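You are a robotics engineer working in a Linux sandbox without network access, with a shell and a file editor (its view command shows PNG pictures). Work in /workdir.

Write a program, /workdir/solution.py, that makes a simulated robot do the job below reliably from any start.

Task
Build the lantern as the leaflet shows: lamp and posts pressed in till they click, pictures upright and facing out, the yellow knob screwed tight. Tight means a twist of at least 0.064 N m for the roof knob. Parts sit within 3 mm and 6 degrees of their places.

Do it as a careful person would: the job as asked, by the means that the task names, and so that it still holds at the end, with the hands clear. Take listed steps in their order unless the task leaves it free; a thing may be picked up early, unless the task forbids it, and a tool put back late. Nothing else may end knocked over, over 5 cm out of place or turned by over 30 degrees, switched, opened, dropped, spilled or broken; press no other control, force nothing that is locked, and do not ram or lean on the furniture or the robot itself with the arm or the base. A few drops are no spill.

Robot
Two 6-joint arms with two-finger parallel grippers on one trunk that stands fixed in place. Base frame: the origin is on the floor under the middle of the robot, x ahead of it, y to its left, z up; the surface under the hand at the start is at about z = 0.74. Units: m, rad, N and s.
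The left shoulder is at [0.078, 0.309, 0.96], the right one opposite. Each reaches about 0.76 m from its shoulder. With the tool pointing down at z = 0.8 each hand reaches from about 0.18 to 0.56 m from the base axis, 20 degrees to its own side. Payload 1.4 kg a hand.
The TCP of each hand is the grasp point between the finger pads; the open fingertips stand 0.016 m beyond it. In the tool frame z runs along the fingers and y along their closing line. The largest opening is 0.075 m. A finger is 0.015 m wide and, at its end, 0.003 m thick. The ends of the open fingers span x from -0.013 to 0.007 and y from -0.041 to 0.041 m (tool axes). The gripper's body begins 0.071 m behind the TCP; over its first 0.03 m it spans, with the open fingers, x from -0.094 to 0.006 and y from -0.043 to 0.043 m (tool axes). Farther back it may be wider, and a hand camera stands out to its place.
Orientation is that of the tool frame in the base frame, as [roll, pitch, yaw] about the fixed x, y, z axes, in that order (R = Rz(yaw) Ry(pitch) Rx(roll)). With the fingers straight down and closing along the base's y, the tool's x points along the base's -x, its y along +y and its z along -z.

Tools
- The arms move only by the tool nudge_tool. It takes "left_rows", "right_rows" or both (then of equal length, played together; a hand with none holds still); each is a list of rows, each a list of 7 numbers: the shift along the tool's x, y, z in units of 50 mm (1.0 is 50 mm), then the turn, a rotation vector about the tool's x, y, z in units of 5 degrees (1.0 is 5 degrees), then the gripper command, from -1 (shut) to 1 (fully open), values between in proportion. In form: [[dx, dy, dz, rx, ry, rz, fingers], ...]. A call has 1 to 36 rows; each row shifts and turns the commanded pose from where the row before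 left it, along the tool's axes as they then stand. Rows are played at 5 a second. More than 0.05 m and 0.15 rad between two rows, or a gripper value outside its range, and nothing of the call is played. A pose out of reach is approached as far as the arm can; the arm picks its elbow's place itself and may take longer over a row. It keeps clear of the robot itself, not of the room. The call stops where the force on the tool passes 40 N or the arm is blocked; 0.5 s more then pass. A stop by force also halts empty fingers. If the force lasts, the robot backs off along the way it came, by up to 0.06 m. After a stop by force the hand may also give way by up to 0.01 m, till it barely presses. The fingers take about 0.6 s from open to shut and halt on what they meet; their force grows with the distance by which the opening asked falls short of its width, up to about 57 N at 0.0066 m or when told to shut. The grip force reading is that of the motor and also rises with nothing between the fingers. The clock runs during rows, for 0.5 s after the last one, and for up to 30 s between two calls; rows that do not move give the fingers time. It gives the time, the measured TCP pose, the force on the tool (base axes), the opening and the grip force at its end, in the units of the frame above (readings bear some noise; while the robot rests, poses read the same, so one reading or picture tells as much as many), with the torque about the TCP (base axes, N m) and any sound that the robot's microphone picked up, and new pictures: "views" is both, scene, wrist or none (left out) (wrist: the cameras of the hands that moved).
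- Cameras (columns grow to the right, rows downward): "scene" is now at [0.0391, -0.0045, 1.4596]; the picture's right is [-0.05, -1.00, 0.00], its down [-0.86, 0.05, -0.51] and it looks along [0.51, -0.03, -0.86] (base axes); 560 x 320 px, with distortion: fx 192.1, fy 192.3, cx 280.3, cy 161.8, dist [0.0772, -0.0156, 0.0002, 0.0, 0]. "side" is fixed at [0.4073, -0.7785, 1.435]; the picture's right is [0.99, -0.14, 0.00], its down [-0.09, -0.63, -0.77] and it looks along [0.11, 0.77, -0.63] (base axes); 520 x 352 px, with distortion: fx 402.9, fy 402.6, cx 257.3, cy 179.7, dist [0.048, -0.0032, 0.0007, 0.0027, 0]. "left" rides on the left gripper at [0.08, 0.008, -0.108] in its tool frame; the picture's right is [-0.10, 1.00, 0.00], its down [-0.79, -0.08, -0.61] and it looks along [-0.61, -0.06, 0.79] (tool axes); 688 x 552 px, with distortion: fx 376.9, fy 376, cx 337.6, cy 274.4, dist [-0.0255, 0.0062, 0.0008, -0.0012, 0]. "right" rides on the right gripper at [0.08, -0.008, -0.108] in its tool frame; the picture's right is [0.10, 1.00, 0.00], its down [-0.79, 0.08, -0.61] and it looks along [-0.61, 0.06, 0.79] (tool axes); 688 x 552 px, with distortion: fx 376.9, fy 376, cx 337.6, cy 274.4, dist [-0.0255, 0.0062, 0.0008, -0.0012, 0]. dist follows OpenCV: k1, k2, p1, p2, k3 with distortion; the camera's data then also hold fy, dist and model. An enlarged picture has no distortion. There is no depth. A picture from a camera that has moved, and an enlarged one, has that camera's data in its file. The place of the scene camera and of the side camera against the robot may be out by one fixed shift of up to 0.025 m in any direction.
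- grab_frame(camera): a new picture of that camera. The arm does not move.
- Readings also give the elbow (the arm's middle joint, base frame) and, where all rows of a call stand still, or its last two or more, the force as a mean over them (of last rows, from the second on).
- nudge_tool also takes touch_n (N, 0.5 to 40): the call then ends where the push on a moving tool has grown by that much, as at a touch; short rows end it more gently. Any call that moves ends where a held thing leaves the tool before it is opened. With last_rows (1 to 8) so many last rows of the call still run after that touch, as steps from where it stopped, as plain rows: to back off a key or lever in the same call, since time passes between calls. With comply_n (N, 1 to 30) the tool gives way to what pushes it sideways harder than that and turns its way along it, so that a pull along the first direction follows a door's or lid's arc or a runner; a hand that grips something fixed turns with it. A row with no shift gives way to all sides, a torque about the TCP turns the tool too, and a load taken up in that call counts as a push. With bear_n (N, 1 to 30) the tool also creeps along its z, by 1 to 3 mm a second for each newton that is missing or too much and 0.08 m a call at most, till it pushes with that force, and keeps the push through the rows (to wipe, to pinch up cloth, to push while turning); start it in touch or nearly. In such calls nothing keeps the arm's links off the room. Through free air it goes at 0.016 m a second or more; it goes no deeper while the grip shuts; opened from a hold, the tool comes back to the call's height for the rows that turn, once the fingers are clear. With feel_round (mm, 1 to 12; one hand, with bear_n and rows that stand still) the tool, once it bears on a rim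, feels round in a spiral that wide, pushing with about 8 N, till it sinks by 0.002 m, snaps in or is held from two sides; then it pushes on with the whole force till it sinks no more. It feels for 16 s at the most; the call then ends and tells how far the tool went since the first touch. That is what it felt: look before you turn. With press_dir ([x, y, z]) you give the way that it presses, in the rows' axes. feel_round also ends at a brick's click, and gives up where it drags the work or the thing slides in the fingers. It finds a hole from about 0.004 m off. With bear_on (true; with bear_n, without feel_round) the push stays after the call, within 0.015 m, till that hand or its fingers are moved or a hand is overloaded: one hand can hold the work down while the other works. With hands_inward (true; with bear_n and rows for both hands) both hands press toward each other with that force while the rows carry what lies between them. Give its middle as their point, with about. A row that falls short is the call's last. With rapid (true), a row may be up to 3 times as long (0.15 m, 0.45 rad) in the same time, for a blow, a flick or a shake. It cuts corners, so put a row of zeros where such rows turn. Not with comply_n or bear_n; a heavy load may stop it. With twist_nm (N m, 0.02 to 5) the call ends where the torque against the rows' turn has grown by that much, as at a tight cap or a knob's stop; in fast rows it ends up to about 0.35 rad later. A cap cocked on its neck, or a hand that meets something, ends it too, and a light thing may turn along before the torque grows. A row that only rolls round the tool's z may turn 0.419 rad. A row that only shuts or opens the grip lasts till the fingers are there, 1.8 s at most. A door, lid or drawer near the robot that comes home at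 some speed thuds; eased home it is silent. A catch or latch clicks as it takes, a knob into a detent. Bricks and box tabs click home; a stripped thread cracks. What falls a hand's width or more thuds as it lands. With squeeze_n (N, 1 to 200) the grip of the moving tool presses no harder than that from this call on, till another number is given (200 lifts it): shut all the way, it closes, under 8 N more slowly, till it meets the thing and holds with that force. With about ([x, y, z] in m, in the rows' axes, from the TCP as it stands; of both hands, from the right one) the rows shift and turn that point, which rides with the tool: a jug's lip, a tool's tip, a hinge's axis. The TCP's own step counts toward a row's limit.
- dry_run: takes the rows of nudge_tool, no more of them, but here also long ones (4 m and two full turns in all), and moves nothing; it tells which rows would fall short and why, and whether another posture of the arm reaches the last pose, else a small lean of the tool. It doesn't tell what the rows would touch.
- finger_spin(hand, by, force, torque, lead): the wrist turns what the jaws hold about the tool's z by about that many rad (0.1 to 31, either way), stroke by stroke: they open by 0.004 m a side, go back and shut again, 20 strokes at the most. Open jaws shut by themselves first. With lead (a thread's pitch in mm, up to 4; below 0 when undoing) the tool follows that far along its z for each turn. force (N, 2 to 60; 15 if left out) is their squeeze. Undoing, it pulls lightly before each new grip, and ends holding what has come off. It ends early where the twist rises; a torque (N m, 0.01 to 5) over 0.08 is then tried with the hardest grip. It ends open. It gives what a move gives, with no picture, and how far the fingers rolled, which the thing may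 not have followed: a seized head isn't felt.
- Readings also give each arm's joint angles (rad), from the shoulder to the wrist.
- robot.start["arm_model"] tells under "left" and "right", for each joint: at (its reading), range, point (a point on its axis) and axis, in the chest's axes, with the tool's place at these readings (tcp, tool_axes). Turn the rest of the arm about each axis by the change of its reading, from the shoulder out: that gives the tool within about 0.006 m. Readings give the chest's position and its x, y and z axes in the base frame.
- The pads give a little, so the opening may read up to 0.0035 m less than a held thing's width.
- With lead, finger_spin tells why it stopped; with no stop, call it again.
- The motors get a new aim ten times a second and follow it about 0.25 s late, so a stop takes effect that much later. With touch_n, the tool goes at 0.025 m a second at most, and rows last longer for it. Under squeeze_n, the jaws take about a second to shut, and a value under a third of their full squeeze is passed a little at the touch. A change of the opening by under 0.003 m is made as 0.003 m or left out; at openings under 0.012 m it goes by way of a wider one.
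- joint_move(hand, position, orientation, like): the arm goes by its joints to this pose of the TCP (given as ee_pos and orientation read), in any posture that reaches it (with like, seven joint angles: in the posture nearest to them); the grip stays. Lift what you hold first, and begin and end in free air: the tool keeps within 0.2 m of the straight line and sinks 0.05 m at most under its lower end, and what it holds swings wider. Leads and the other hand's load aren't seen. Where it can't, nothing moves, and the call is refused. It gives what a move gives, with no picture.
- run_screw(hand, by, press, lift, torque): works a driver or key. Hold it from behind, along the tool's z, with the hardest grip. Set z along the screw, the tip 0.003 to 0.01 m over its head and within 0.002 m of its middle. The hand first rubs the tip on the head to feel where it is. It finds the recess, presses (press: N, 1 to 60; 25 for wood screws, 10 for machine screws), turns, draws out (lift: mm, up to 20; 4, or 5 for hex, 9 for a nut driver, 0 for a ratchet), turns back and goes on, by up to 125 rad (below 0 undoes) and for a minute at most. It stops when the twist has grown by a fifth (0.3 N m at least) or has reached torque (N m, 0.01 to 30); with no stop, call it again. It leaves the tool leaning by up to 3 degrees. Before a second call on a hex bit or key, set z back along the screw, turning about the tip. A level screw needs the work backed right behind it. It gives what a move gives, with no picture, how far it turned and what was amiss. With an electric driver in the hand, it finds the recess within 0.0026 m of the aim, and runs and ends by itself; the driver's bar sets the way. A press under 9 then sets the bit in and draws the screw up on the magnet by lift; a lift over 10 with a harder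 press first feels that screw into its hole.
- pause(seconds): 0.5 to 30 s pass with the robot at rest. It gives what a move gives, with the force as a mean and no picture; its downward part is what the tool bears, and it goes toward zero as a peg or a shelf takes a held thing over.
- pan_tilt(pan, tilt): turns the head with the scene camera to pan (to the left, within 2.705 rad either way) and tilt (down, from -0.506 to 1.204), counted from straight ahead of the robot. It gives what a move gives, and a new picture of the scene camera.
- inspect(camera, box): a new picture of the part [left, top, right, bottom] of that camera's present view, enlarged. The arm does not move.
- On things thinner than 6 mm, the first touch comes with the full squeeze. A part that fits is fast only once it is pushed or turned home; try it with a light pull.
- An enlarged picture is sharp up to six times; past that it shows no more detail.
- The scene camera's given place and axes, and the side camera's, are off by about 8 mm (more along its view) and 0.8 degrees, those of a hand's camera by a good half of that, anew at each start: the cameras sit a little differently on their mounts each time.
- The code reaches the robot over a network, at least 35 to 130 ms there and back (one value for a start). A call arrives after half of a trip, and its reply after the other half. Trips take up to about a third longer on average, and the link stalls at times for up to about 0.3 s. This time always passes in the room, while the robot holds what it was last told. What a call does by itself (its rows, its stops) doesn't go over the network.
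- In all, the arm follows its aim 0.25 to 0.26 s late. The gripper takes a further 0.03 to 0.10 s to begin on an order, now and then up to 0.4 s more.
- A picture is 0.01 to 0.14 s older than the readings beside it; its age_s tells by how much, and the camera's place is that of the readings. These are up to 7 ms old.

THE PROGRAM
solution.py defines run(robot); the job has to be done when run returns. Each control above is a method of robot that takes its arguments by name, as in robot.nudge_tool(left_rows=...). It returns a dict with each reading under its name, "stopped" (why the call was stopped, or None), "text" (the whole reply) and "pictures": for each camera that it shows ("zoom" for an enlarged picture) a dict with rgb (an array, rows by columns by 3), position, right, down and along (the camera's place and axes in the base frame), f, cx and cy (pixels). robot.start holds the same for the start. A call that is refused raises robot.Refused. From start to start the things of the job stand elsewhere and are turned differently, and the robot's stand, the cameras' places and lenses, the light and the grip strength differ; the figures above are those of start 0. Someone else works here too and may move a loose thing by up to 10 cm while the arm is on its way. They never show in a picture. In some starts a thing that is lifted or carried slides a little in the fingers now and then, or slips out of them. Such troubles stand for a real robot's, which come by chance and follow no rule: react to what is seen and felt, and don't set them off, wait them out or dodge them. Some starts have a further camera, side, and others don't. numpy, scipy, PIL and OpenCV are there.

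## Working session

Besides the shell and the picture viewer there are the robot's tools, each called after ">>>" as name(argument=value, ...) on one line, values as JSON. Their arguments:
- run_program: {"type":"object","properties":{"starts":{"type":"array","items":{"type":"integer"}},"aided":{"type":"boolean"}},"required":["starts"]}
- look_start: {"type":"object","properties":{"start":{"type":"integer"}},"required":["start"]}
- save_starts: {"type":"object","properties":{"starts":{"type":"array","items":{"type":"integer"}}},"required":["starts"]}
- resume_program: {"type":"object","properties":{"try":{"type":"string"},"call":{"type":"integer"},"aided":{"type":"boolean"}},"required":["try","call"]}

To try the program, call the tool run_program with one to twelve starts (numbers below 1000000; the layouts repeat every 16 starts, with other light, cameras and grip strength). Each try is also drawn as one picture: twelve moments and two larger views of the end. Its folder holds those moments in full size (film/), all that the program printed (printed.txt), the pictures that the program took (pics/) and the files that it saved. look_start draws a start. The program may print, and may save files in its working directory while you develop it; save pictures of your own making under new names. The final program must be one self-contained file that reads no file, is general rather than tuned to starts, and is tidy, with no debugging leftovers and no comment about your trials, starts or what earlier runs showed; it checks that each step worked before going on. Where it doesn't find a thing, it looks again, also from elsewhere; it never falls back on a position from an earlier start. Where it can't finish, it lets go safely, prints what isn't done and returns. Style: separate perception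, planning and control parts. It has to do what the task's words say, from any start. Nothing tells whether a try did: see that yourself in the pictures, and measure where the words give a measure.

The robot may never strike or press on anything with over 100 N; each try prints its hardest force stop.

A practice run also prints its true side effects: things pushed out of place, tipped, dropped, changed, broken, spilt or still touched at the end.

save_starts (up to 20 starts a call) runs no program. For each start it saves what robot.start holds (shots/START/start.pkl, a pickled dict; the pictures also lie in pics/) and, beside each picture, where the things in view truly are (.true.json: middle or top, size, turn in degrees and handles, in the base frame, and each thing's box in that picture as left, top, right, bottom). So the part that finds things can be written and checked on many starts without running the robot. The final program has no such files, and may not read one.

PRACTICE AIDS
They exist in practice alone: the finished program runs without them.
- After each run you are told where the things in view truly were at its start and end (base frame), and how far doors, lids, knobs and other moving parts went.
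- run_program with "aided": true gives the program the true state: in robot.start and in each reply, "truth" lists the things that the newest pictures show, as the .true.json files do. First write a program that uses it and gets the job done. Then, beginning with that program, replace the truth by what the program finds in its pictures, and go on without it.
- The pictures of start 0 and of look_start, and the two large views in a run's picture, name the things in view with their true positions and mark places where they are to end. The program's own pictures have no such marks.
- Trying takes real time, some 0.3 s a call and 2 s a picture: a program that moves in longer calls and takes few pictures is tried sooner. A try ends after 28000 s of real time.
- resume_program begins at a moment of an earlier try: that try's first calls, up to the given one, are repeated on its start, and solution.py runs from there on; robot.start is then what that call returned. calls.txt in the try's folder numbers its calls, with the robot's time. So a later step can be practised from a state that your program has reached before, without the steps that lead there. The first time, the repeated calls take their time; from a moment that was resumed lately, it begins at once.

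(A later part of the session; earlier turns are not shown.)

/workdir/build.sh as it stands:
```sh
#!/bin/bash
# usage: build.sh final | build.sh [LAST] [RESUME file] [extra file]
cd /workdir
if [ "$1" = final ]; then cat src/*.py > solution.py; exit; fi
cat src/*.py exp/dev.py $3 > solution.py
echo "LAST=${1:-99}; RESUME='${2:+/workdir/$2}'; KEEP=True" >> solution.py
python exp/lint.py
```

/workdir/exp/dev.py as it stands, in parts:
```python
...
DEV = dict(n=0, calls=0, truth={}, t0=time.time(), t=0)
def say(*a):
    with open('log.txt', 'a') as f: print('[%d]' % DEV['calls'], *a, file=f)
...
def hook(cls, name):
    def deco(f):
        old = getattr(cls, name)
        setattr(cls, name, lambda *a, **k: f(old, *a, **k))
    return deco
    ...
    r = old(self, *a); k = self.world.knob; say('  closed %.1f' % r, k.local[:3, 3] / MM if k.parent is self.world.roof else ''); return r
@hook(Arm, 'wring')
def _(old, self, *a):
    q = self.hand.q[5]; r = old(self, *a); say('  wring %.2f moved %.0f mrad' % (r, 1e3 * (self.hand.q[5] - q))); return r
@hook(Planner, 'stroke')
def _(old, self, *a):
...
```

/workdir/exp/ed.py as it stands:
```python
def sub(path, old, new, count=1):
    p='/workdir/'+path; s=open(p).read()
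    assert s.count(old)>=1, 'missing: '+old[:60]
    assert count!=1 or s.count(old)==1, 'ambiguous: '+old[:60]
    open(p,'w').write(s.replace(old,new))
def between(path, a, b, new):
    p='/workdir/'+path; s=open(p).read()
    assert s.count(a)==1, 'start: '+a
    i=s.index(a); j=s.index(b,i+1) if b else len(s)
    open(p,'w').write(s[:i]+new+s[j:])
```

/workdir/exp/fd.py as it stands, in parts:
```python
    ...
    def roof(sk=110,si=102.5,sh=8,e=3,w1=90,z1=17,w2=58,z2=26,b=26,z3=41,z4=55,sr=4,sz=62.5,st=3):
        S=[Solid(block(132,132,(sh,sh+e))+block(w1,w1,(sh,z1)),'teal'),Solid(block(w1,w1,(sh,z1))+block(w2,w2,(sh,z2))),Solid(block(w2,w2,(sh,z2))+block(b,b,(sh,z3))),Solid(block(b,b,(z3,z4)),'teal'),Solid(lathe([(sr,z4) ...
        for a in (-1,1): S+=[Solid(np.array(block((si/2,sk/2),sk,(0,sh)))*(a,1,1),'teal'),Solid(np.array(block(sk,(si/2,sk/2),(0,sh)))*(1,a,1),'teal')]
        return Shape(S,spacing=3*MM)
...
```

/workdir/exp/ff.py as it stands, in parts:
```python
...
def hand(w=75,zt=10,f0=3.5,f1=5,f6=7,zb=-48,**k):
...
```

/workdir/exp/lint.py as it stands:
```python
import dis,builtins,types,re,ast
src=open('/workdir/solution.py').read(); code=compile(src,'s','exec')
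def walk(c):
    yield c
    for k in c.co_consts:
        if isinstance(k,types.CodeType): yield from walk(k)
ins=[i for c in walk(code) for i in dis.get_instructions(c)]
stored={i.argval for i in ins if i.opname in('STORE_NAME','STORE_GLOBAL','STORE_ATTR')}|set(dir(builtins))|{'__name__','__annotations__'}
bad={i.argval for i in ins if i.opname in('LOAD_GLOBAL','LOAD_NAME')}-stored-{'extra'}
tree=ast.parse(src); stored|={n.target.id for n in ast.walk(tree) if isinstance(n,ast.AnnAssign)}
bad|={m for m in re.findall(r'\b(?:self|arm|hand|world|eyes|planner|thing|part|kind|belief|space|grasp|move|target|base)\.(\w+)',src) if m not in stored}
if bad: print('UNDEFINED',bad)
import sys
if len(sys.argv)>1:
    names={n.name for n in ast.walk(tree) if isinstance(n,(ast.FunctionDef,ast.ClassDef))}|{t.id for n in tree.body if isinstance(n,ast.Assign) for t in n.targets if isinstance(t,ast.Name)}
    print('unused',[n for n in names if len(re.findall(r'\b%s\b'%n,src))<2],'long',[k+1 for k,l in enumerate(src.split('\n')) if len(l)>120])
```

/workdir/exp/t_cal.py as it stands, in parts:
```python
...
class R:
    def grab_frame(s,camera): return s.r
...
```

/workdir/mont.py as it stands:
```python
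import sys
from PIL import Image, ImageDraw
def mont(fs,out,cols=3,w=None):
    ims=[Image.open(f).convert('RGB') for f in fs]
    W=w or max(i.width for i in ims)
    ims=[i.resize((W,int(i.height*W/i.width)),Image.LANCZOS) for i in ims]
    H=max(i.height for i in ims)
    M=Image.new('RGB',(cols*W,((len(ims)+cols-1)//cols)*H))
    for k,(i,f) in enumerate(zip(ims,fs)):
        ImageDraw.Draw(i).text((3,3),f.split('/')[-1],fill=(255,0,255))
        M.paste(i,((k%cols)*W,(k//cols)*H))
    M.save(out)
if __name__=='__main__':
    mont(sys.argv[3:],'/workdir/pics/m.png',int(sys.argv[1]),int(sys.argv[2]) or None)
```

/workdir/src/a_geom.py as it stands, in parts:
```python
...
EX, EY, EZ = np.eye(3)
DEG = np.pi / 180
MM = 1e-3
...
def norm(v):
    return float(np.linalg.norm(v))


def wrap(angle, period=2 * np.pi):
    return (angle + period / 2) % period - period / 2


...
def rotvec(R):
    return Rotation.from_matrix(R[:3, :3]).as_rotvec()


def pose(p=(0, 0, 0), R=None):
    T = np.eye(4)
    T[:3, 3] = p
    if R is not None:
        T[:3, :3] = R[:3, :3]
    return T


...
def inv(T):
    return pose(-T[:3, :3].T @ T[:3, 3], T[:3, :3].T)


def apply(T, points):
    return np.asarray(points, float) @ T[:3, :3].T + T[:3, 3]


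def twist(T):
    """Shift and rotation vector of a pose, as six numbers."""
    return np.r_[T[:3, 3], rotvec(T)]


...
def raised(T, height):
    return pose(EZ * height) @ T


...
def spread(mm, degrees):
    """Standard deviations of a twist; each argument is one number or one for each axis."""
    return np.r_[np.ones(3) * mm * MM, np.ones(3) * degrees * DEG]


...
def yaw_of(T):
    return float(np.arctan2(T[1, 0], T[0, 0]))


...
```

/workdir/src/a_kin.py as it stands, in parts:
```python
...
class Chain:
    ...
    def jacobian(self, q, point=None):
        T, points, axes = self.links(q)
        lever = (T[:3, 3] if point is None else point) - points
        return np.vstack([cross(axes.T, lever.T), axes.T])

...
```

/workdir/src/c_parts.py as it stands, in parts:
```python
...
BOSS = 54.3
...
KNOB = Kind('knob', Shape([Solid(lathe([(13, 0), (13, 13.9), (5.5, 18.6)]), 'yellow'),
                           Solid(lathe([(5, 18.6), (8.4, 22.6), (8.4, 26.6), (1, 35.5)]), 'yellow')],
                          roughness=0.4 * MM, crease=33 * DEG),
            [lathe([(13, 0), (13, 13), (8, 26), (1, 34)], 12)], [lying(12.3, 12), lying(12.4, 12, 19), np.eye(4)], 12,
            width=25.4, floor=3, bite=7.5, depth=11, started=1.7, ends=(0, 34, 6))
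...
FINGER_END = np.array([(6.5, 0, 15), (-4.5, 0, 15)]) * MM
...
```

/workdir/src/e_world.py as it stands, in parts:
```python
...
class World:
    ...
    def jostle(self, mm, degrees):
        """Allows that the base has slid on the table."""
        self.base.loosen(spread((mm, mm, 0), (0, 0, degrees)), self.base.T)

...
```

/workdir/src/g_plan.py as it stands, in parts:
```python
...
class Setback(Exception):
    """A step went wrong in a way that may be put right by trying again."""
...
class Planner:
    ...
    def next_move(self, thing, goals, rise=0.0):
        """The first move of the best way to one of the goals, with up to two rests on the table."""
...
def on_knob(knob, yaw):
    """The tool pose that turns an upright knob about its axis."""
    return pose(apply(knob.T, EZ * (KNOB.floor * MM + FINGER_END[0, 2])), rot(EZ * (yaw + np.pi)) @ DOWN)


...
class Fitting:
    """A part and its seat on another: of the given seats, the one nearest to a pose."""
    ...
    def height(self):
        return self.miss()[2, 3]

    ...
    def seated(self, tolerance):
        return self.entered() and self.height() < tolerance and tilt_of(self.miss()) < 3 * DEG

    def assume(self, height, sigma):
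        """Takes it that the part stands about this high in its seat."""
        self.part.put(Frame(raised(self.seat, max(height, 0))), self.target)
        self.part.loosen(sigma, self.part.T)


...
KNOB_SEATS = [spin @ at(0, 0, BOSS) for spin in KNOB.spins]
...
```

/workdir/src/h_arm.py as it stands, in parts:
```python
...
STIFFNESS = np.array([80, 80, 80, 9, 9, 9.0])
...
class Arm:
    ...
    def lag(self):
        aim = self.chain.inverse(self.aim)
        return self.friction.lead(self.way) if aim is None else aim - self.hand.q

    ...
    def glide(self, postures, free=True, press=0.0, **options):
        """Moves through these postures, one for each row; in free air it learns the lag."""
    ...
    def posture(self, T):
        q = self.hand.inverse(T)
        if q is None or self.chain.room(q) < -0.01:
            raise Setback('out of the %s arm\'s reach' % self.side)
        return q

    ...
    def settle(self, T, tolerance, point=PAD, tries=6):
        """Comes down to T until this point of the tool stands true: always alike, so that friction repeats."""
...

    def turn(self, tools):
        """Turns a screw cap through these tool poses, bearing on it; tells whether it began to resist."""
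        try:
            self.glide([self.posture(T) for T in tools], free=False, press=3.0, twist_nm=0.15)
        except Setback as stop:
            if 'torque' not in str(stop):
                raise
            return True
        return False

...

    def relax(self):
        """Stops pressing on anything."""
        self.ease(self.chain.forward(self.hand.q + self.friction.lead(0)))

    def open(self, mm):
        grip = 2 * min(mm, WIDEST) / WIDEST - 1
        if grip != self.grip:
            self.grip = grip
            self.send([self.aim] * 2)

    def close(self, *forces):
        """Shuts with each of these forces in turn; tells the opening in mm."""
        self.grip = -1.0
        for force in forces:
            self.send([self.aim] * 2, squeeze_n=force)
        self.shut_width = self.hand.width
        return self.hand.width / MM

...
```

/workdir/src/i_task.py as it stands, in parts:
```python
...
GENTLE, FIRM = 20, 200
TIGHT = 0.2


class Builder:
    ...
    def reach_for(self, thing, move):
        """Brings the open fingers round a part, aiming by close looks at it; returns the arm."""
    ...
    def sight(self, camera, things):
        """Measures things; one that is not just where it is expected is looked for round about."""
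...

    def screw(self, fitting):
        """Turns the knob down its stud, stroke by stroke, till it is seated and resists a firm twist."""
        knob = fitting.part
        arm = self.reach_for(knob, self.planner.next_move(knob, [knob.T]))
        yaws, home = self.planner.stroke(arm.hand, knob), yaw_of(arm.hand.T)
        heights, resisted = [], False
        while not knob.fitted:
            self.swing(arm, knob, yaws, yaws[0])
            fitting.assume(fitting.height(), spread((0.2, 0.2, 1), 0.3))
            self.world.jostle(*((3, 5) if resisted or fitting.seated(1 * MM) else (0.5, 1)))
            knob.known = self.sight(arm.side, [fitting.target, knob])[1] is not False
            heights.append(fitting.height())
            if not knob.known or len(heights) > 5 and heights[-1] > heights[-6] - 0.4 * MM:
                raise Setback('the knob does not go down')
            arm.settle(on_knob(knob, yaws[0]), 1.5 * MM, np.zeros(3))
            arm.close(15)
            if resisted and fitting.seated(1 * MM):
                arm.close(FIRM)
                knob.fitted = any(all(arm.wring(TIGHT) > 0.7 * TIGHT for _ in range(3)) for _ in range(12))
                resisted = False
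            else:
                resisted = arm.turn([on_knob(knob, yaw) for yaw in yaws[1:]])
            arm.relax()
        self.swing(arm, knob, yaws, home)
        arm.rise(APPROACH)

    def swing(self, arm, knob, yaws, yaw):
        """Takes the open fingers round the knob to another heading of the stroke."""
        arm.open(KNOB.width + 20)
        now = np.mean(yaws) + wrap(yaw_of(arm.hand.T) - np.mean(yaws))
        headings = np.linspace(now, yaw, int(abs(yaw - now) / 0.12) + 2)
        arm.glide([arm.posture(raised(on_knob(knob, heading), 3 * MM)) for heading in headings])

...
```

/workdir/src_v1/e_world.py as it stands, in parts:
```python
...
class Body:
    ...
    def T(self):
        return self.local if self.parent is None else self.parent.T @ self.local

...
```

View /workdir/pics/m.png

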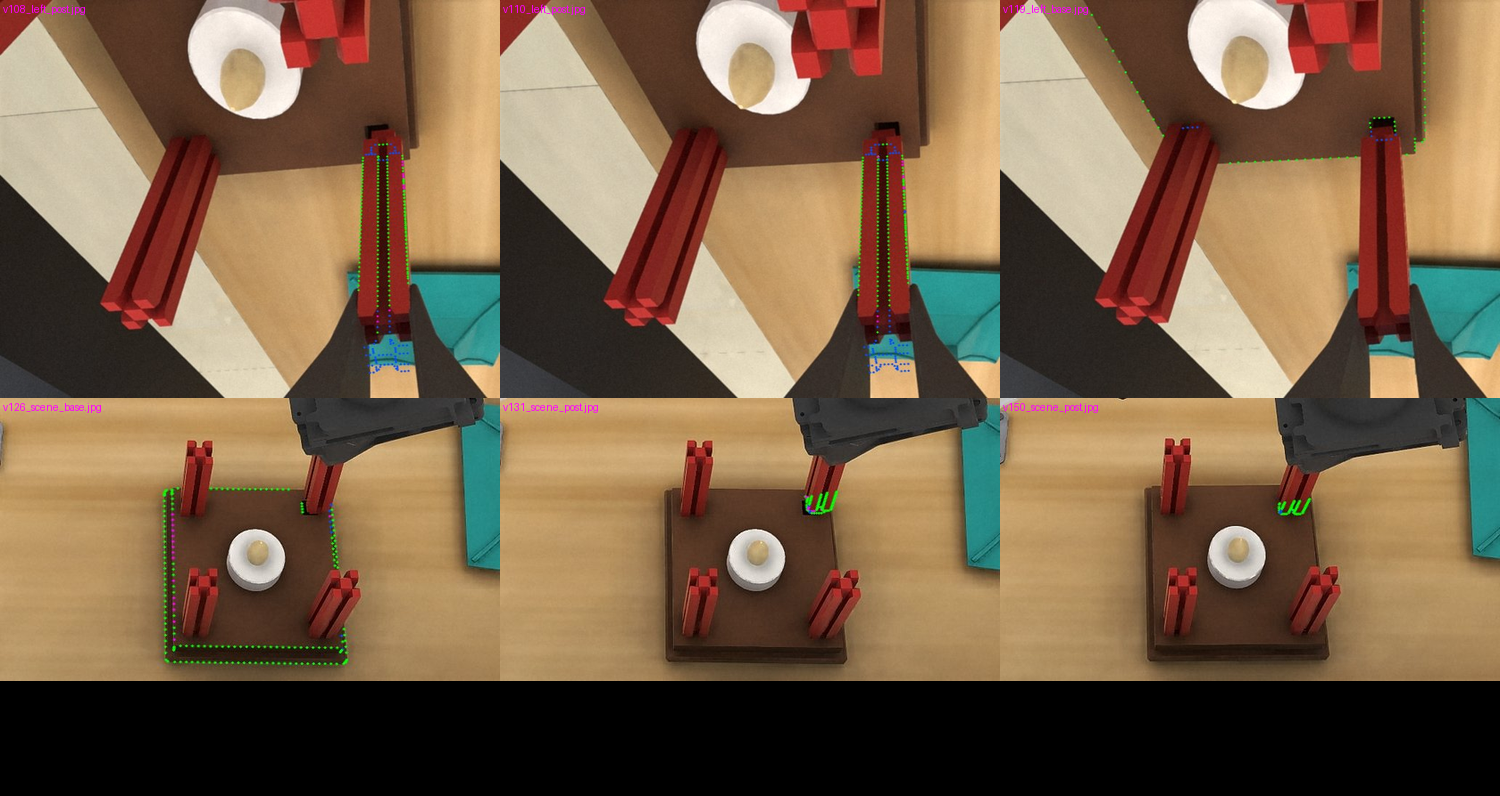

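```bash
cd /workdir && ls runs/045_start126/state_*; cat > exp/knobx.py <<'E'

def tr(tag):
    r = DEV['robot'].grab_frame(camera='right'); DEV['calls'] += 1
    things = r['truth']['things'] if isinstance(r.get('truth'), dict) else r.get('truth', [])
    d = {t['name']: t for t in things}
    k, f = d.get('roof knob'), d.get('lantern roof')
    if tag == 'first': print(k, f)
    if k and f:
        print(tag, 'knob-roof', ((np.array(k['centre']) - f['centre']) / MM).round(2).tolist(), 'rel yaw %.1f' % (wrap((k['yaw'] - f['yaw']) * DEG) / DEG), 'roof', f['centre'], f['yaw'], 'tilt', k.get('tilt'), f.get('tilt'))
    else: print(tag, list(d))
def extra(b):
    knob = b.world.knob
    fitting = Fitting(knob, b.world.roof, KNOB_SEATS, knob.T)
    tr('first')
    arm = b.reach_for(knob, b.planner.next_move(knob, [knob.T]))
    yaws = b.planner.stroke(arm.hand, knob)
    def stroke(ys, grip, press, limit):
        b.swing(arm, knob, yaws, ys[0])
        fitting.assume(fitting.height(), spread((0.2, 0.2, 1), 0.3)); b.world.jostle(3, 8)
        b.sight(arm.side, [fitting.target, knob])
        arm.settle(on_knob(knob, ys[0]), 1.5 * MM, np.zeros(3))
        arm.close(grip); why = 'free'
        try: arm.glide([arm.posture(on_knob(knob, y)) for y in ys[1:]], free=False, press=press, twist_nm=limit)
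        except Setback as e: why = str(e)[27:75]
        arm.relax()
        tr('%s grip %d limit %.2f h %.2f: %s |' % ('cw ' if ys[1] < ys[0] else 'ccw', grip, limit, fitting.height() / MM, why))
    stroke(yaws, 15, 3, 0.15)
    stroke(yaws[:8], 200, 15, 0.25)
    stroke(yaws[::-1][:8], 15, 3, 0.06)
    stroke(yaws[::-1], 200, 15, 0.6)
    stroke(yaws[::-1][:12], 15, 3, 0.06)
    for k in range(3): stroke(yaws, 15, 3, 0.15)
    stroke(yaws[:8], 200, 15, 0.25)
    stroke(yaws[:8], 200, 20, 0.4)
    stroke(yaws[:8], 200, 20, 0.6)
E
./build.sh 99 runs/045_start126/state_700.pkl exp/knobx.py
```

```text
runs/045_start126/state_155.pkl
runs/045_start126/state_207.pkl
runs/045_start126/state_238.pkl
runs/045_start126/state_266.pkl
runs/045_start126/state_295.pkl
runs/045_start126/state_322.pkl
runs/045_start126/state_356.pkl
runs/045_start126/state_37.pkl
runs/045_start126/state_38.pkl
runs/045_start126/state_387.pkl
runs/045_start126/state_420.pkl
runs/045_start126/state_452.pkl
runs/045_start126/state_485.pkl
runs/045_start126/state_700.pkl
```

>>> resume_program(try="045_start126", call=700, aided=true)

```text
start 126: the program ran to its end; ended at 1832 s after 104 calls; force stops 0; side effects: ln finial is still touched; picture: runs/046_start126/film.png
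truly, at the start (base frame, m): lantern base middle [0.311, 0.011, 0.753], turned -161.0 degrees; picture panel middle [0.45, -0.13, 0.789], turned -90.0 degrees; picture panel middle [0.51, -0.13, 0.789], turned -90.0 degrees; picture panel middle [0.45, -0.24, 0.789], turned -90.0 degrees; picture panel middle [0.51, -0.24, 0.789], turned -90.0 degrees; lantern roof middle [0.309, -0.231, 0.772], turned -114.0 degrees; corner post middle [0.48, 0.345, 0.798], turned -90.0 degrees; corner post middle [0.48, 0.295, 0.798], turned -90.0 degrees; corner post middle [0.48, 0.245, 0.798], turned -90.0 degrees; corner post middle [0.48, 0.195, 0.798], turned -90.0 degrees; candle lamp middle [0.531, 0.287, 0.758], turned 47.0 degrees; roof knob middle [0.242, 0.135, 0.752], turned -54.0 degrees; cap block middle [0.37, -0.73, 0.755], turned -90.0 degrees
truly, at the end (base frame, m): lantern base middle [0.279, -0.059, 0.753], turned 169.0 degrees; picture panel middle [0.287, -0.018, 0.811], turned 169.0 degrees; picture panel middle [0.32, -0.067, 0.811], turned 79.0 degrees; picture panel middle [0.238, -0.051, 0.811], turned -101.0 degrees; picture panel middle [0.271, -0.1, 0.811], turned -11.0 degrees; lantern roof middle [0.28, -0.059, 0.883], turned 169.0 degrees; corner post middle [0.312, -0.108, 0.806], turned 169.0 degrees; corner post middle [0.23, -0.092, 0.806], turned 169.0 degrees; corner post middle [0.329, -0.026, 0.806], turned 168.0 degrees; corner post middle [0.246, -0.009, 0.806], turned 168.0 degrees; candle lamp middle [0.279, -0.059, 0.783], turned 78.0 degrees; roof knob middle [0.28, -0.059, 0.922], turned 163.0 degrees
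{'name': 'roof knob', 'centre': [0.282, -0.069, 0.922], 'size': [0.025, 0.026, 0.034], 'yaw': -95.0, 'tilt': 0, 'foot_top_z': [0.905, 0.939]} {'name': 'lantern roof', 'centre': [0.282, -0.069, 0.883], 'size': [0.132, 0.132, 0.065], 'yaw': 180.0, 'tilt': 0, 'foot_top_z': [0.85, 0.915]}
first knob-roof [0.0, 0.0, 39.0] rel yaw 85.0 roof [0.282, -0.069, 0.883] 180.0 tilt 0 0
cw  grip 15 limit 0.15 h 0.59: stopped in row 20 (right hand): the torque grew  | knob-roof [0.0, 0.0, 38.0] rel yaw -7.0 roof [0.282, -0.07, 0.883] -180.0 tilt 0 0
cw  grip 200 limit 0.25 h 0.30: stopped in row 3 (right hand): the torque grew b | knob-roof [1.0, 0.0, 39.0] rel yaw -6.0 roof [0.281, -0.067, 0.883] 178.0 tilt 0 0
ccw grip 15 limit 0.06 h 0.23: stopped in row 3 (right hand): the torque grew b | knob-roof [0.0, 1.0, 39.0] rel yaw -3.0 roof [0.281, -0.068, 0.883] 178.0 tilt 0 0
ccw grip 200 limit 0.60 h 0.28: free | knob-roof [-1.0, 0.0, 39.0] rel yaw -179.0 roof [0.281, -0.068, 0.883] 179.0 tilt 0 0
ccw grip 15 limit 0.06 h 0.73: free | knob-roof [0.0, 0.0, 39.0] rel yaw -119.0 roof [0.281, -0.069, 0.883] 178.0 tilt 0 0
cw  grip 15 limit 0.15 h 0.91: free | knob-roof [0.0, 0.0, 39.0] rel yaw 54.0 roof [0.281, -0.068, 0.883] 178.0 tilt 0 0
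cw  grip 15 limit 0.15 h 0.51: stopped in row 13 (right hand): the torque grew  | knob-roof [1.0, 0.0, 39.0] rel yaw -7.0 roof [0.281, -0.068, 0.883] 178.0 tilt 0 0
cw  grip 15 limit 0.15 h 0.19: stopped in row 3 (right hand): the torque grew b | knob-roof [0.0, 0.0, 38.0] rel yaw -5.0 roof [0.281, -0.068, 0.883] 179.0 tilt 0 0
cw  grip 200 limit 0.25 h 0.08: stopped in row 4 (right hand): the torque grew b | knob-roof [0.0, 0.0, 39.0] rel yaw -6.0 roof [0.282, -0.065, 0.883] 175.0 tilt 0 0
cw  grip 200 limit 0.40 h 0.13: stopped in row 4 (right hand): the torque grew b | knob-roof [1.0, 0.0, 39.0] rel yaw -6.0 roof [0.281, -0.063, 0.883] 173.0 tilt 0 0
cw  grip 200 limit 0.60 h 0.20: stopped in row 4 (right hand): the torque grew b | knob-roof [0.0, 0.0, 39.0] rel yaw -6.0 roof [0.28, -0.059, 0.883] 169.0 tilt 1 1
END real 2052s cpu 6s
```

```bash
cd /workdir && cat > exp/knobx.py <<'E'

def tr(tag):
    r = DEV['robot'].grab_frame(camera='right'); DEV['calls'] += 1
    things = r['truth']['things'] if isinstance(r.get('truth'), dict) else r.get('truth', [])
    d = {t['name']: t for t in things}
    k, f = d.get('roof knob'), d.get('lantern roof')
    print(tag, 'rel %.0f' % (wrap((k['yaw'] - f['yaw']) * DEG) / DEG), 'roof', f['centre'][:2], f['yaw'])
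    DEV['k'] = DEV.get('k', 0) + 1
def extra(b):
    knob = b.world.knob
    fitting = Fitting(knob, b.world.roof, KNOB_SEATS, knob.T)
    arm = b.reach_for(knob, b.planner.next_move(knob, [knob.T]))
    yaws = b.planner.stroke(arm.hand, knob)
    tip = lambda: (arm.hand.T[2, 3] - b.world.roof.T[2, 3]) / MM - BOSS - 15
    def stroke(ys, grip, press, limit, up=0, regrip=True):
        if regrip:
            b.swing(arm, knob, yaws, ys[0])
            fitting.assume(fitting.height(), spread((0.2, 0.2, 1), 0.3)); b.world.jostle(3, 8)
            b.sight(arm.side, [fitting.target, knob])
            arm.settle(raised(on_knob(knob, ys[0]), up * MM), 0.8 * MM, np.zeros(3))
        z0 = tip(); arm.close(grip); why = 'free'; z1 = tip(); y0 = yaw_of(arm.hand.T)
        try: arm.glide([arm.posture(raised(on_knob(knob, y), up * MM)) for y in ys[1:]], free=False, press=press, twist_nm=limit)
        except Setback as e: why = str(e)[27:45]
        z2 = tip()
        arm.relax()
        tr('%s step %.3f g%d l%.2f up %d h %.2f tip %.1f %.1f %.1f turned %.0f: %s |' % ('cw ' if ys[1] < ys[0] else 'ccw', abs(ys[1] - ys[0]), grip, limit, up, fitting.height() / MM, z0, z1, z2, wrap(yaw_of(arm.hand.T) - y0) / DEG, why))
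    slow = lambda y, s: [y + s * k for k in range(36)]
    for up in (-2, 0, 0, 3):
        stroke(yaws[::-1], 200, 0, 0.6, 3)
        stroke(yaws, 15, 3, 0.15, up)
        stroke(yaws, 15, 3, 0.15, up)
    stroke(slow(yaws[3], 0.003), 40, 0, 0.064, 3)
    stroke(slow(yaws[3], -0.005), 40, 3, 0.15, 3)
    stroke(slow(yaws[3], -0.005), 40, 3, 0.15, 3)
    stroke(slow(yaws[3], 0.003), 40, 0, 0.064, 3)
    stroke(slow(yaws[3], 0.003), 40, 0, 0.1, 3)
    stroke(slow(yaws[3], 0.003), 40, 0, 0.15, 3)
    stroke(slow(yaws[3], 0.003), 40, 0, 0.3, 3)
    stroke(slow(yaws[3], 0.003), 40, 0, 0.064, 3)
E
./build.sh 99 runs/045_start126/state_700.pkl exp/knobx.py
```

```text
(no output)
```

>>> resume_program(try="045_start126", call=700, aided=true)

```text
start 126: the program ran to its end; ended at 2097 s after 190 calls; force stops 0; side effects: ln finial is still touched; picture: runs/047_start126/film.png
truly, at the start (base frame, m): lantern base middle [0.311, 0.011, 0.753], turned -161.0 degrees; picture panel middle [0.45, -0.13, 0.789], turned -90.0 degrees; picture panel middle [0.51, -0.13, 0.789], turned -90.0 degrees; picture panel middle [0.45, -0.24, 0.789], turned -90.0 degrees; picture panel middle [0.51, -0.24, 0.789], turned -90.0 degrees; lantern roof middle [0.309, -0.231, 0.772], turned -114.0 degrees; corner post middle [0.48, 0.345, 0.798], turned -90.0 degrees; corner post middle [0.48, 0.295, 0.798], turned -90.0 degrees; corner post middle [0.48, 0.245, 0.798], turned -90.0 degrees; corner post middle [0.48, 0.195, 0.798], turned -90.0 degrees; candle lamp middle [0.531, 0.287, 0.758], turned 47.0 degrees; roof knob middle [0.242, 0.135, 0.752], turned -54.0 degrees; cap block middle [0.37, -0.73, 0.755], turned -90.0 degrees
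truly, at the end (base frame, m): lantern base middle [0.281, -0.068, 0.753], turned 177.0 degrees; picture panel middle [0.239, -0.066, 0.811], turned -94.0 degrees; lantern roof middle [0.281, -0.068, 0.883], turned 177.0 degrees; corner post middle [0.32, -0.113, 0.806], turned 177.0 degrees; corner post middle [0.241, -0.024, 0.806], turned 176.0 degrees; roof knob middle [0.281, -0.068, 0.922], turned -169.0 degrees
ccw step 0.095 g200 l0.60 up 3 h 0.54 tip 6.7 5.0 6.3 turned -176: free | rel -90 roof [0.282, -0.07] -180.0
cw  step 0.095 g15 l0.15 up -2 h 1.04 tip 1.9 0.2 -0.1 turned -163: stopped in row 31  | rel 106 roof [0.281, -0.07] -180.0
cw  step 0.095 g15 l0.15 up -2 h 0.70 tip 2.6 0.2 -0.2 turned -64: stopped in row 13  | rel 42 roof [0.282, -0.069] -180.0
ccw step 0.095 g200 l0.60 up 3 h 0.46 tip 6.7 6.4 7.4 turned -176: free | rel -134 roof [0.282, -0.07] 180.0
cw  step 0.095 g15 l0.15 up 0 h 0.92 tip 4.2 1.5 1.0 turned 176: free | rel 41 roof [0.282, -0.07] 180.0
cw  step 0.095 g15 l0.15 up 0 h 0.43 tip 4.6 2.3 1.9 turned -57: stopped in row 12  | rel -7 roof [0.282, -0.069] 180.0
ccw step 0.095 g200 l0.60 up 3 h 0.28 tip 6.0 5.9 6.6 turned -175: free | rel 177 roof [0.282, -0.069] -180.0
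cw  step 0.095 g15 l0.15 up 0 h 0.75 tip 4.9 2.0 1.1 turned 177: free | rel -3 roof [0.281, -0.069] 179.0
cw  step 0.095 g15 l0.15 up 0 h 0.16 tip 3.2 0.7 0.4 turned -21: stopped in row 6 ( | rel -7 roof [0.282, -0.069] 180.0
ccw step 0.095 g200 l0.60 up 3 h 0.26 tip 7.0 6.6 7.3 turned -176: free | rel 177 roof [0.282, -0.069] -180.0
cw  step 0.095 g15 l0.15 up 3 h 0.66 tip 6.8 3.2 2.4 turned 177: free | rel -4 roof [0.281, -0.069] 179.0
cw  step 0.095 g15 l0.15 up 3 h 0.19 tip 6.1 5.0 5.0 turned -20: stopped in row 6 ( | rel -7 roof [0.282, -0.069] 180.0
ccw step 0.003 g40 l0.06 up 3 h 0.18 tip 7.1 7.1 6.7 turned -0: stopped in row 7 ( | rel -7 roof [0.282, -0.069] 180.0
cw  step 0.005 g40 l0.15 up 3 h 0.10 tip 6.9 6.9 7.1 turned -0: stopped in row 3 ( | rel -8 roof [0.282, -0.069] 180.0
cw  step 0.005 g40 l0.15 up 3 h 0.07 tip 5.9 6.0 5.8 turned -6: free | rel -8 roof [0.281, -0.068] 176.0
ccw step 0.003 g40 l0.06 up 3 h 0.14 tip 5.8 4.9 5.5 turned 5: free | rel -3 roof [0.281, -0.068] 177.0
ccw step 0.003 g40 l0.10 up 3 h 0.21 tip 6.1 4.4 4.8 turned 4: free | rel 1 roof [0.281, -0.068] 177.0
ccw step 0.003 g40 l0.15 up 3 h 0.07 tip 5.9 4.9 5.0 turned 5: free | rel 4 roof [0.281, -0.068] 177.0
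ccw step 0.003 g40 l0.30 up 3 h 0.13 tip 6.8 6.9 6.9 turned 5: free | rel 9 roof [0.281, -0.068] 177.0
ccw step 0.003 g40 l0.06 up 3 h 0.21 tip 6.1 4.1 4.5 turned 5: free | rel 14 roof [0.281, -0.068] 177.0
END real 642s cpu 8s
```

```bash
cd /workdir && cat > /tmp/p.py <<'E'
s=open('/workdir/exp/knobx.py').read()
s=s[:s.index("    slow = lambda")]+'''    def rel():
        r = DEV['robot'].grab_frame(camera='right')
        things = r['truth']['things'] if isinstance(r.get('truth'), dict) else r.get('truth', [])
        d = {t['name']: t for t in things}
        return '%.0f/%.0f' % (wrap((d['roof knob']['yaw'] - d['lantern roof']['yaw']) * DEG) / DEG, d['lantern roof']['yaw'])
    def curve(y, step, n, press):
        out = []; y0 = yaw_of(arm.hand.T)
        for k in range(n):
            ys = [y + step * (k + s) for s in (0.25, 0.5, 0.75, 1, 1, 1)]
            arm.glide([arm.posture(raised(on_knob(knob, v), 4 * MM)) for v in ys], free=False, press=press)
            rate = np.linalg.solve(arm.hand.jacobian(np.zeros(3)), np.r_[0, 0, 0, -EZ])
            out.append('%.1f:%.2f,%.2f' % (wrap(yaw_of(arm.hand.T) - y0) / DEG, rate @ (STIFFNESS * arm.lag()), DEV['last']['right_moment'][2]) + ('(%s)' % rel() if k % 3 == 2 else ''))
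        print('curve', ' '.join(out))
        return y + step * n
    stroke(yaws[:10], 200, 3, 0.15, 4)
    y = curve(yaws[9], -0.025, 39, 12)
    y = curve(y, 0.025, 30, 12)
'''
open('/workdir/exp/knobx.py','w').write(s)
E
python /tmp/p.py; ./build.sh 99 runs/045_start126/state_700.pkl exp/knobx.py
```

```text
(no output)
```

>>> resume_program(try="045_start126", call=700, aided=true)

```text
start 126: the program ran to its end; ended at 1814 s after 110 calls; force stops 0; side effects: ln finial is still touched; picture: runs/048_start126/film.png
truly, at the start (base frame, m): lantern base middle [0.311, 0.011, 0.753], turned -161.0 degrees; picture panel middle [0.45, -0.13, 0.789], turned -90.0 degrees; picture panel middle [0.51, -0.13, 0.789], turned -90.0 degrees; picture panel middle [0.45, -0.24, 0.789], turned -90.0 degrees; picture panel middle [0.51, -0.24, 0.789], turned -90.0 degrees; lantern roof middle [0.309, -0.231, 0.772], turned -114.0 degrees; corner post middle [0.48, 0.345, 0.798], turned -90.0 degrees; corner post middle [0.48, 0.295, 0.798], turned -90.0 degrees; corner post middle [0.48, 0.245, 0.798], turned -90.0 degrees; corner post middle [0.48, 0.195, 0.798], turned -90.0 degrees; candle lamp middle [0.531, 0.287, 0.758], turned 47.0 degrees; roof knob middle [0.242, 0.135, 0.752], turned -54.0 degrees; cap block middle [0.37, -0.73, 0.755], turned -90.0 degrees
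truly, at the end (base frame, m): lantern base middle [0.281, -0.069, 0.753], turned 177.0 degrees; picture panel middle [0.239, -0.067, 0.811], turned -93.0 degrees; lantern roof middle [0.282, -0.07, 0.883], turned 177.0 degrees; corner post middle [0.321, -0.113, 0.806], turned 177.0 degrees; corner post middle [0.242, -0.025, 0.806], turned 177.0 degrees; roof knob middle [0.282, -0.07, 0.922], turned -155.0 degrees
cw  step 0.095 g200 l0.15 up 4 h 0.57 tip 7.6 7.3 7.4 turned -48: free | rel 37 roof [0.282, -0.069] 180.0
curve -1.8:0.18,0.06 -3.2:0.24,0.04 -4.7:0.16,0.03(33/180) -5.6:0.29,0.03 -6.9:0.36,0.05 -8.6:0.26,0.04(29/180) -9.6:0.29,0.09 -11.2:0.26,0.04 -12.5:0.31,0.06(25/180) -14.0:0.31,0.06 -15.7:0.25,0.06 -17.0:0.23,0.04(21/180) -18.3:0.27,0.05 -19.8:0.28,0.05 -21.3:0.23,0.10(16/180) -22.5:0.23,0.09 -23.9:0.25,0.07 -25.3:0.25,0.08(13/180) -26.6:0.28,0.09 -27.8:0.31,0.05 -29.4:0.29,0.11(8/180) -30.8:0.32,0.13 -32.2:0.32,0.09 -33.6:0.29,0.12(5/179) -34.8:0.29,0.11 -36.0:0.32,0.13 -37.4:0.33,0.13(2/179) -39.0:0.30,0.13 -40.4:0.30,0.13 -41.9:0.30,0.14(-3/179) -43.3:0.30,0.17 -44.7:0.30,0.17 -46.2:0.28,0.18(-7/179) -46.6:0.44,0.26 -46.9:0.59,0.48 -47.4:0.73,0.54(-8/179) -48.2:0.81,0.63 -48.7:0.94,0.80 -50.6:0.89,0.74(-7/176)
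curve -0.2:0.56,0.49 -0.0:0.34,0.30 0.2:0.17,0.14(-7/176) 0.5:0.01,-0.08 1.0:-0.14,-0.11 2.4:-0.15,-0.19(-6/177) 3.5:-0.21,-0.14 5.1:-0.18,-0.20 6.9:-0.13,-0.12(-2/177) 7.7:-0.22,-0.17 9.5:-0.16,-0.15 11.0:-0.16,-0.18(2/177) 12.2:-0.19,-0.14 13.9:-0.15,-0.13 15.4:-0.15,-0.11(7/177) 16.6:-0.22,-0.08 18.5:-0.18,-0.11 19.9:-0.17,-0.11(11/177) 20.9:-0.22,-0.12 22.6:-0.21,-0.11 24.0:-0.22,-0.07(15/177) 25.3:-0.26,-0.03 26.9:-0.22,-0.08 28.4:-0.17,-0.12(20/177) 29.8:-0.19,-0.09 31.6:-0.16,-0.09 32.6:-0.16,-0.08(24/177) 34.3:-0.14,-0.04 35.3:-0.24,-0.08 36.9:-0.27,-0.06(28/177)
END real 407s cpu 3s
```

```bash
cd /workdir && cat > /tmp/e4.py <<'E'
exec(open('/workdir/exp/ed.py').read())
between('src/i_task.py', "    def screw(self, fitting):\n", "        self.swing(arm, knob, yaws, home)", '''    def screw(self, fitting):
        """Turns the knob down its stud, stroke by stroke, till it is seated and twice refuses a firm twist."""
        knob = fitting.part
        arm = self.reach_for(knob, self.planner.next_move(knob, [knob.T]))
        yaws, home = self.planner.stroke(arm.hand, knob), yaw_of(arm.hand.T)
        heights, refusals = [], 0
        while not knob.fitted:
            self.swing(arm, knob, yaws, yaws[0])
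            fitting.assume(fitting.height(), spread((0.2, 0.2, 1), 0.3))
            self.world.jostle(*((2, 3) if fitting.seated(1.5 * MM) else (0.5, 1)))
            knob.known = self.sight(arm.side, [fitting.target, knob])[1] is not False
            heights.append(fitting.height())
            if not knob.known or len(heights) > 5 and heights[-1] > heights[-6] - 0.4 * MM:
                raise Setback('the knob does not go down')
            arm.settle(on_knob(knob, yaws[0]), 1.1 * MM, np.zeros(3))
            arm.close(15)
            refusals = 0 if arm.turn([on_knob(knob, yaw) for yaw in yaws[1:]], TIGHT) > 0.5 else refusals + 1
            knob.fitted = refusals > 1 and fitting.seated(1 * MM)
            arm.relax()
''')
sub('src/i_task.py', 'TIGHT = 0.2\n', 'TIGHT = 0.15\n')
sub('src/i_task.py', "arm.posture(raised(on_knob(knob, heading), 3 * MM))", "arm.posture(raised(on_knob(knob, heading), 2 * MM))")
between('src/h_arm.py', "    def turn(self, tools):\n", "    def relax(self):", '''    def turn(self, tools, torque):
        """Turns a screw cap through these tool poses, bearing on it, till it resists that hard; tells how far."""
        start = self.hand.T
        try:
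            self.glide([self.posture(T) for T in tools], free=False, press=3.0, twist_nm=torque)
        except Setback as stop:
            if 'torque' not in str(stop):
                raise
        return norm(rotvec(inv(start) @ self.hand.T))

''')
sub('src/g_plan.py', '''    """The tool pose that turns an upright knob about its axis."""
    return pose(apply(knob.T, EZ * (KNOB.floor * MM + FINGER_END[0, 2])),''', '''    """The tool pose that turns an upright knob about its axis, with the fingertips well clear of the roof."""
    return pose(apply(knob.T, EZ * (6.5 * MM + FINGER_END[0, 2])),''')
between('exp/dev.py', "@hook(Arm, 'wring')", "@hook(Planner, 'stroke')", '''@hook(Arm, 'turn')
def _(old, self, *a):
    tip = lambda: (self.hand.T[2, 3] - self.world.knob.T[2, 3]) / MM - 15
    z = tip(); r = old(self, *a); say('  turned %.2f tips %.1f %.1f' % (r, z, tip())); return r
''')
E
python /tmp/e4.py; ./build.sh; cat exp/plan_mc.py; grep -n "find scene stand\|find scene post rack\|find scene panel rack" runs/045_start137/log.txt; python mont.py 2 640 runs/045_start137/v303_right_findknob.jpg $(ls runs/045_start137/v30[45]*.jpg | head -1)
```

```text
exec(open('/workdir/exp/st.py').read())
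import os,multiprocessing as mp
def say(*a): pass
def calls_of(d): return {int(l.split()[2]):int(l[1:l.index(']')]) for l in open(d+'/log.txt') if 'STEP' in l}
def jog(b,th,rng,far=0.1):
    w=b.world; T0=th.T.copy()
    for _ in range(200):
        d=rng.uniform(-far,far,2)
        if norm(d)>far: continue
        m=apply(T0,th.kind.shape.middle); T=pose(m+[*d,0])@turn(EZ*rng.uniform(-3.14,3.14))@pose(-m)@T0
        pts=apply(T,th.kind.skin)
        if b.eyes.inset(pts).min()>0.01 and all(flat_distance(pts,o).min()>0.012 for o in w.known() if o is not th and not o.rides_on(th)):
            th.put(Frame(T)); return
def chain(b,th,goals,rise=0):
    out=[]
    for i in range(5):
        try: m=b.planner.next_move(th,goals(),rise)
        except Setback: return out+['NOWAY']
        out.append('%s%.1f%s'%(m.hand.side[0],m.cost,'^' if not m.final and is_upright(m.goal) else '')); th.put(Frame(m.goal))
        if m.final: return out
    return out+['LOOP']
def job(a):
    d,seed=a; run=os.path.basename(d); c=calls_of(d)
    if 3 not in c: return
    b=state(run,c[3]); w=b.world; pl=b.planner; w.loose=w.base,w.roof,w.lamp,w.knob; t0=time.time(); rng=np.random.default_rng(seed+hash(int(run.split('start')[1])))
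    if seed:
        jog(b,w.lamp,rng); jog(b,w.knob,rng)
        if seed%2==0: jog(b,w.base,rng); jog(b,w.roof,rng)
    pl.choose_site(); P=lambda t:'(%d,%d)'%tuple(t.middle[:2]/MM)
    o=[run,seed,'site(%d,%d,%d)'%(*(pl.site[:2,3]/MM).round(),yaw_of(pl.site)/DEG),'lamp'+P(w.lamp)+P(w.base)]
    o+=chain(b,w.lamp,lambda:[w.base.T@s for s in LAMP.spins],9*MM); w.lamp.put(Frame(np.eye(4)),w.base)
    for p in (w.roof,w.knob):
        if flat_distance(pl.site[:3,3],p)<SITE_RADIUS: o+=['shift',p.kind.name+P(p)]+chain(b,p,lambda:pl.resting_places(p,way_of(p)))
    try:
        m=pl.next_move(w.lamp,[pl.site@s for s in BASE.spins]); o+=['base %s%.1f'%(m.hand.side[0],m.cost)]
    except Setback: o+=['base NOWAY']
    w.base.put(Frame(pose([*rng.normal(0,.004,2),0])@pl.site@turn(EZ*rng.normal(0,.05))))
    for parts in (w.posts,sorted(w.panels,key=lambda p:p.middle[0]),[w.roof]):
        cs=[]
        for p in parts:
            tg,seats=berths(w,p)[0]; cs+=chain(b,p,lambda:[tg.T@s for s in seats],p.kind.depth*MM); p.attach(w.base)
        o+=[p.kind.name,max(cs,key=lambda s:float(s[1:].strip('^')) if s[0] in 'lr' else 99)]
    o+=['knob'+P(w.knob)]+chain(b,w.knob,lambda:pl.resting_places(w.knob,np.eye(4)))+chain(b,w.knob,lambda:[w.roof.T@s for s in KNOB_SEATS],11*MM)
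    return ' '.join(map(str,o))+' %.0fs'%(time.time()-t0)
if __name__=='__main__':
    ds=sorted(sum((glob.glob('/workdir/runs/'+g) for g in sys.argv[1].split(',')),[]))
    with mp.Pool(os.cpu_count()) as p:
        for r in p.imap(job,[(d,s) for s in eval(sys.argv[2]) for d in ds]):
            if r: print(r,flush=True)
5:[11]     v004 find scene post rack 0.89/462 [485.9 228.9 792.8] yaw -0 tilt 1
6:[12]     v005 find scene panel rack 0.93/488 [ 476.4 -226.   786.1] yaw -1 tilt 1
7:[13]     v006 find scene stand 0.84/101 [368.4 162.1 744.4] yaw 179 tilt 3
```

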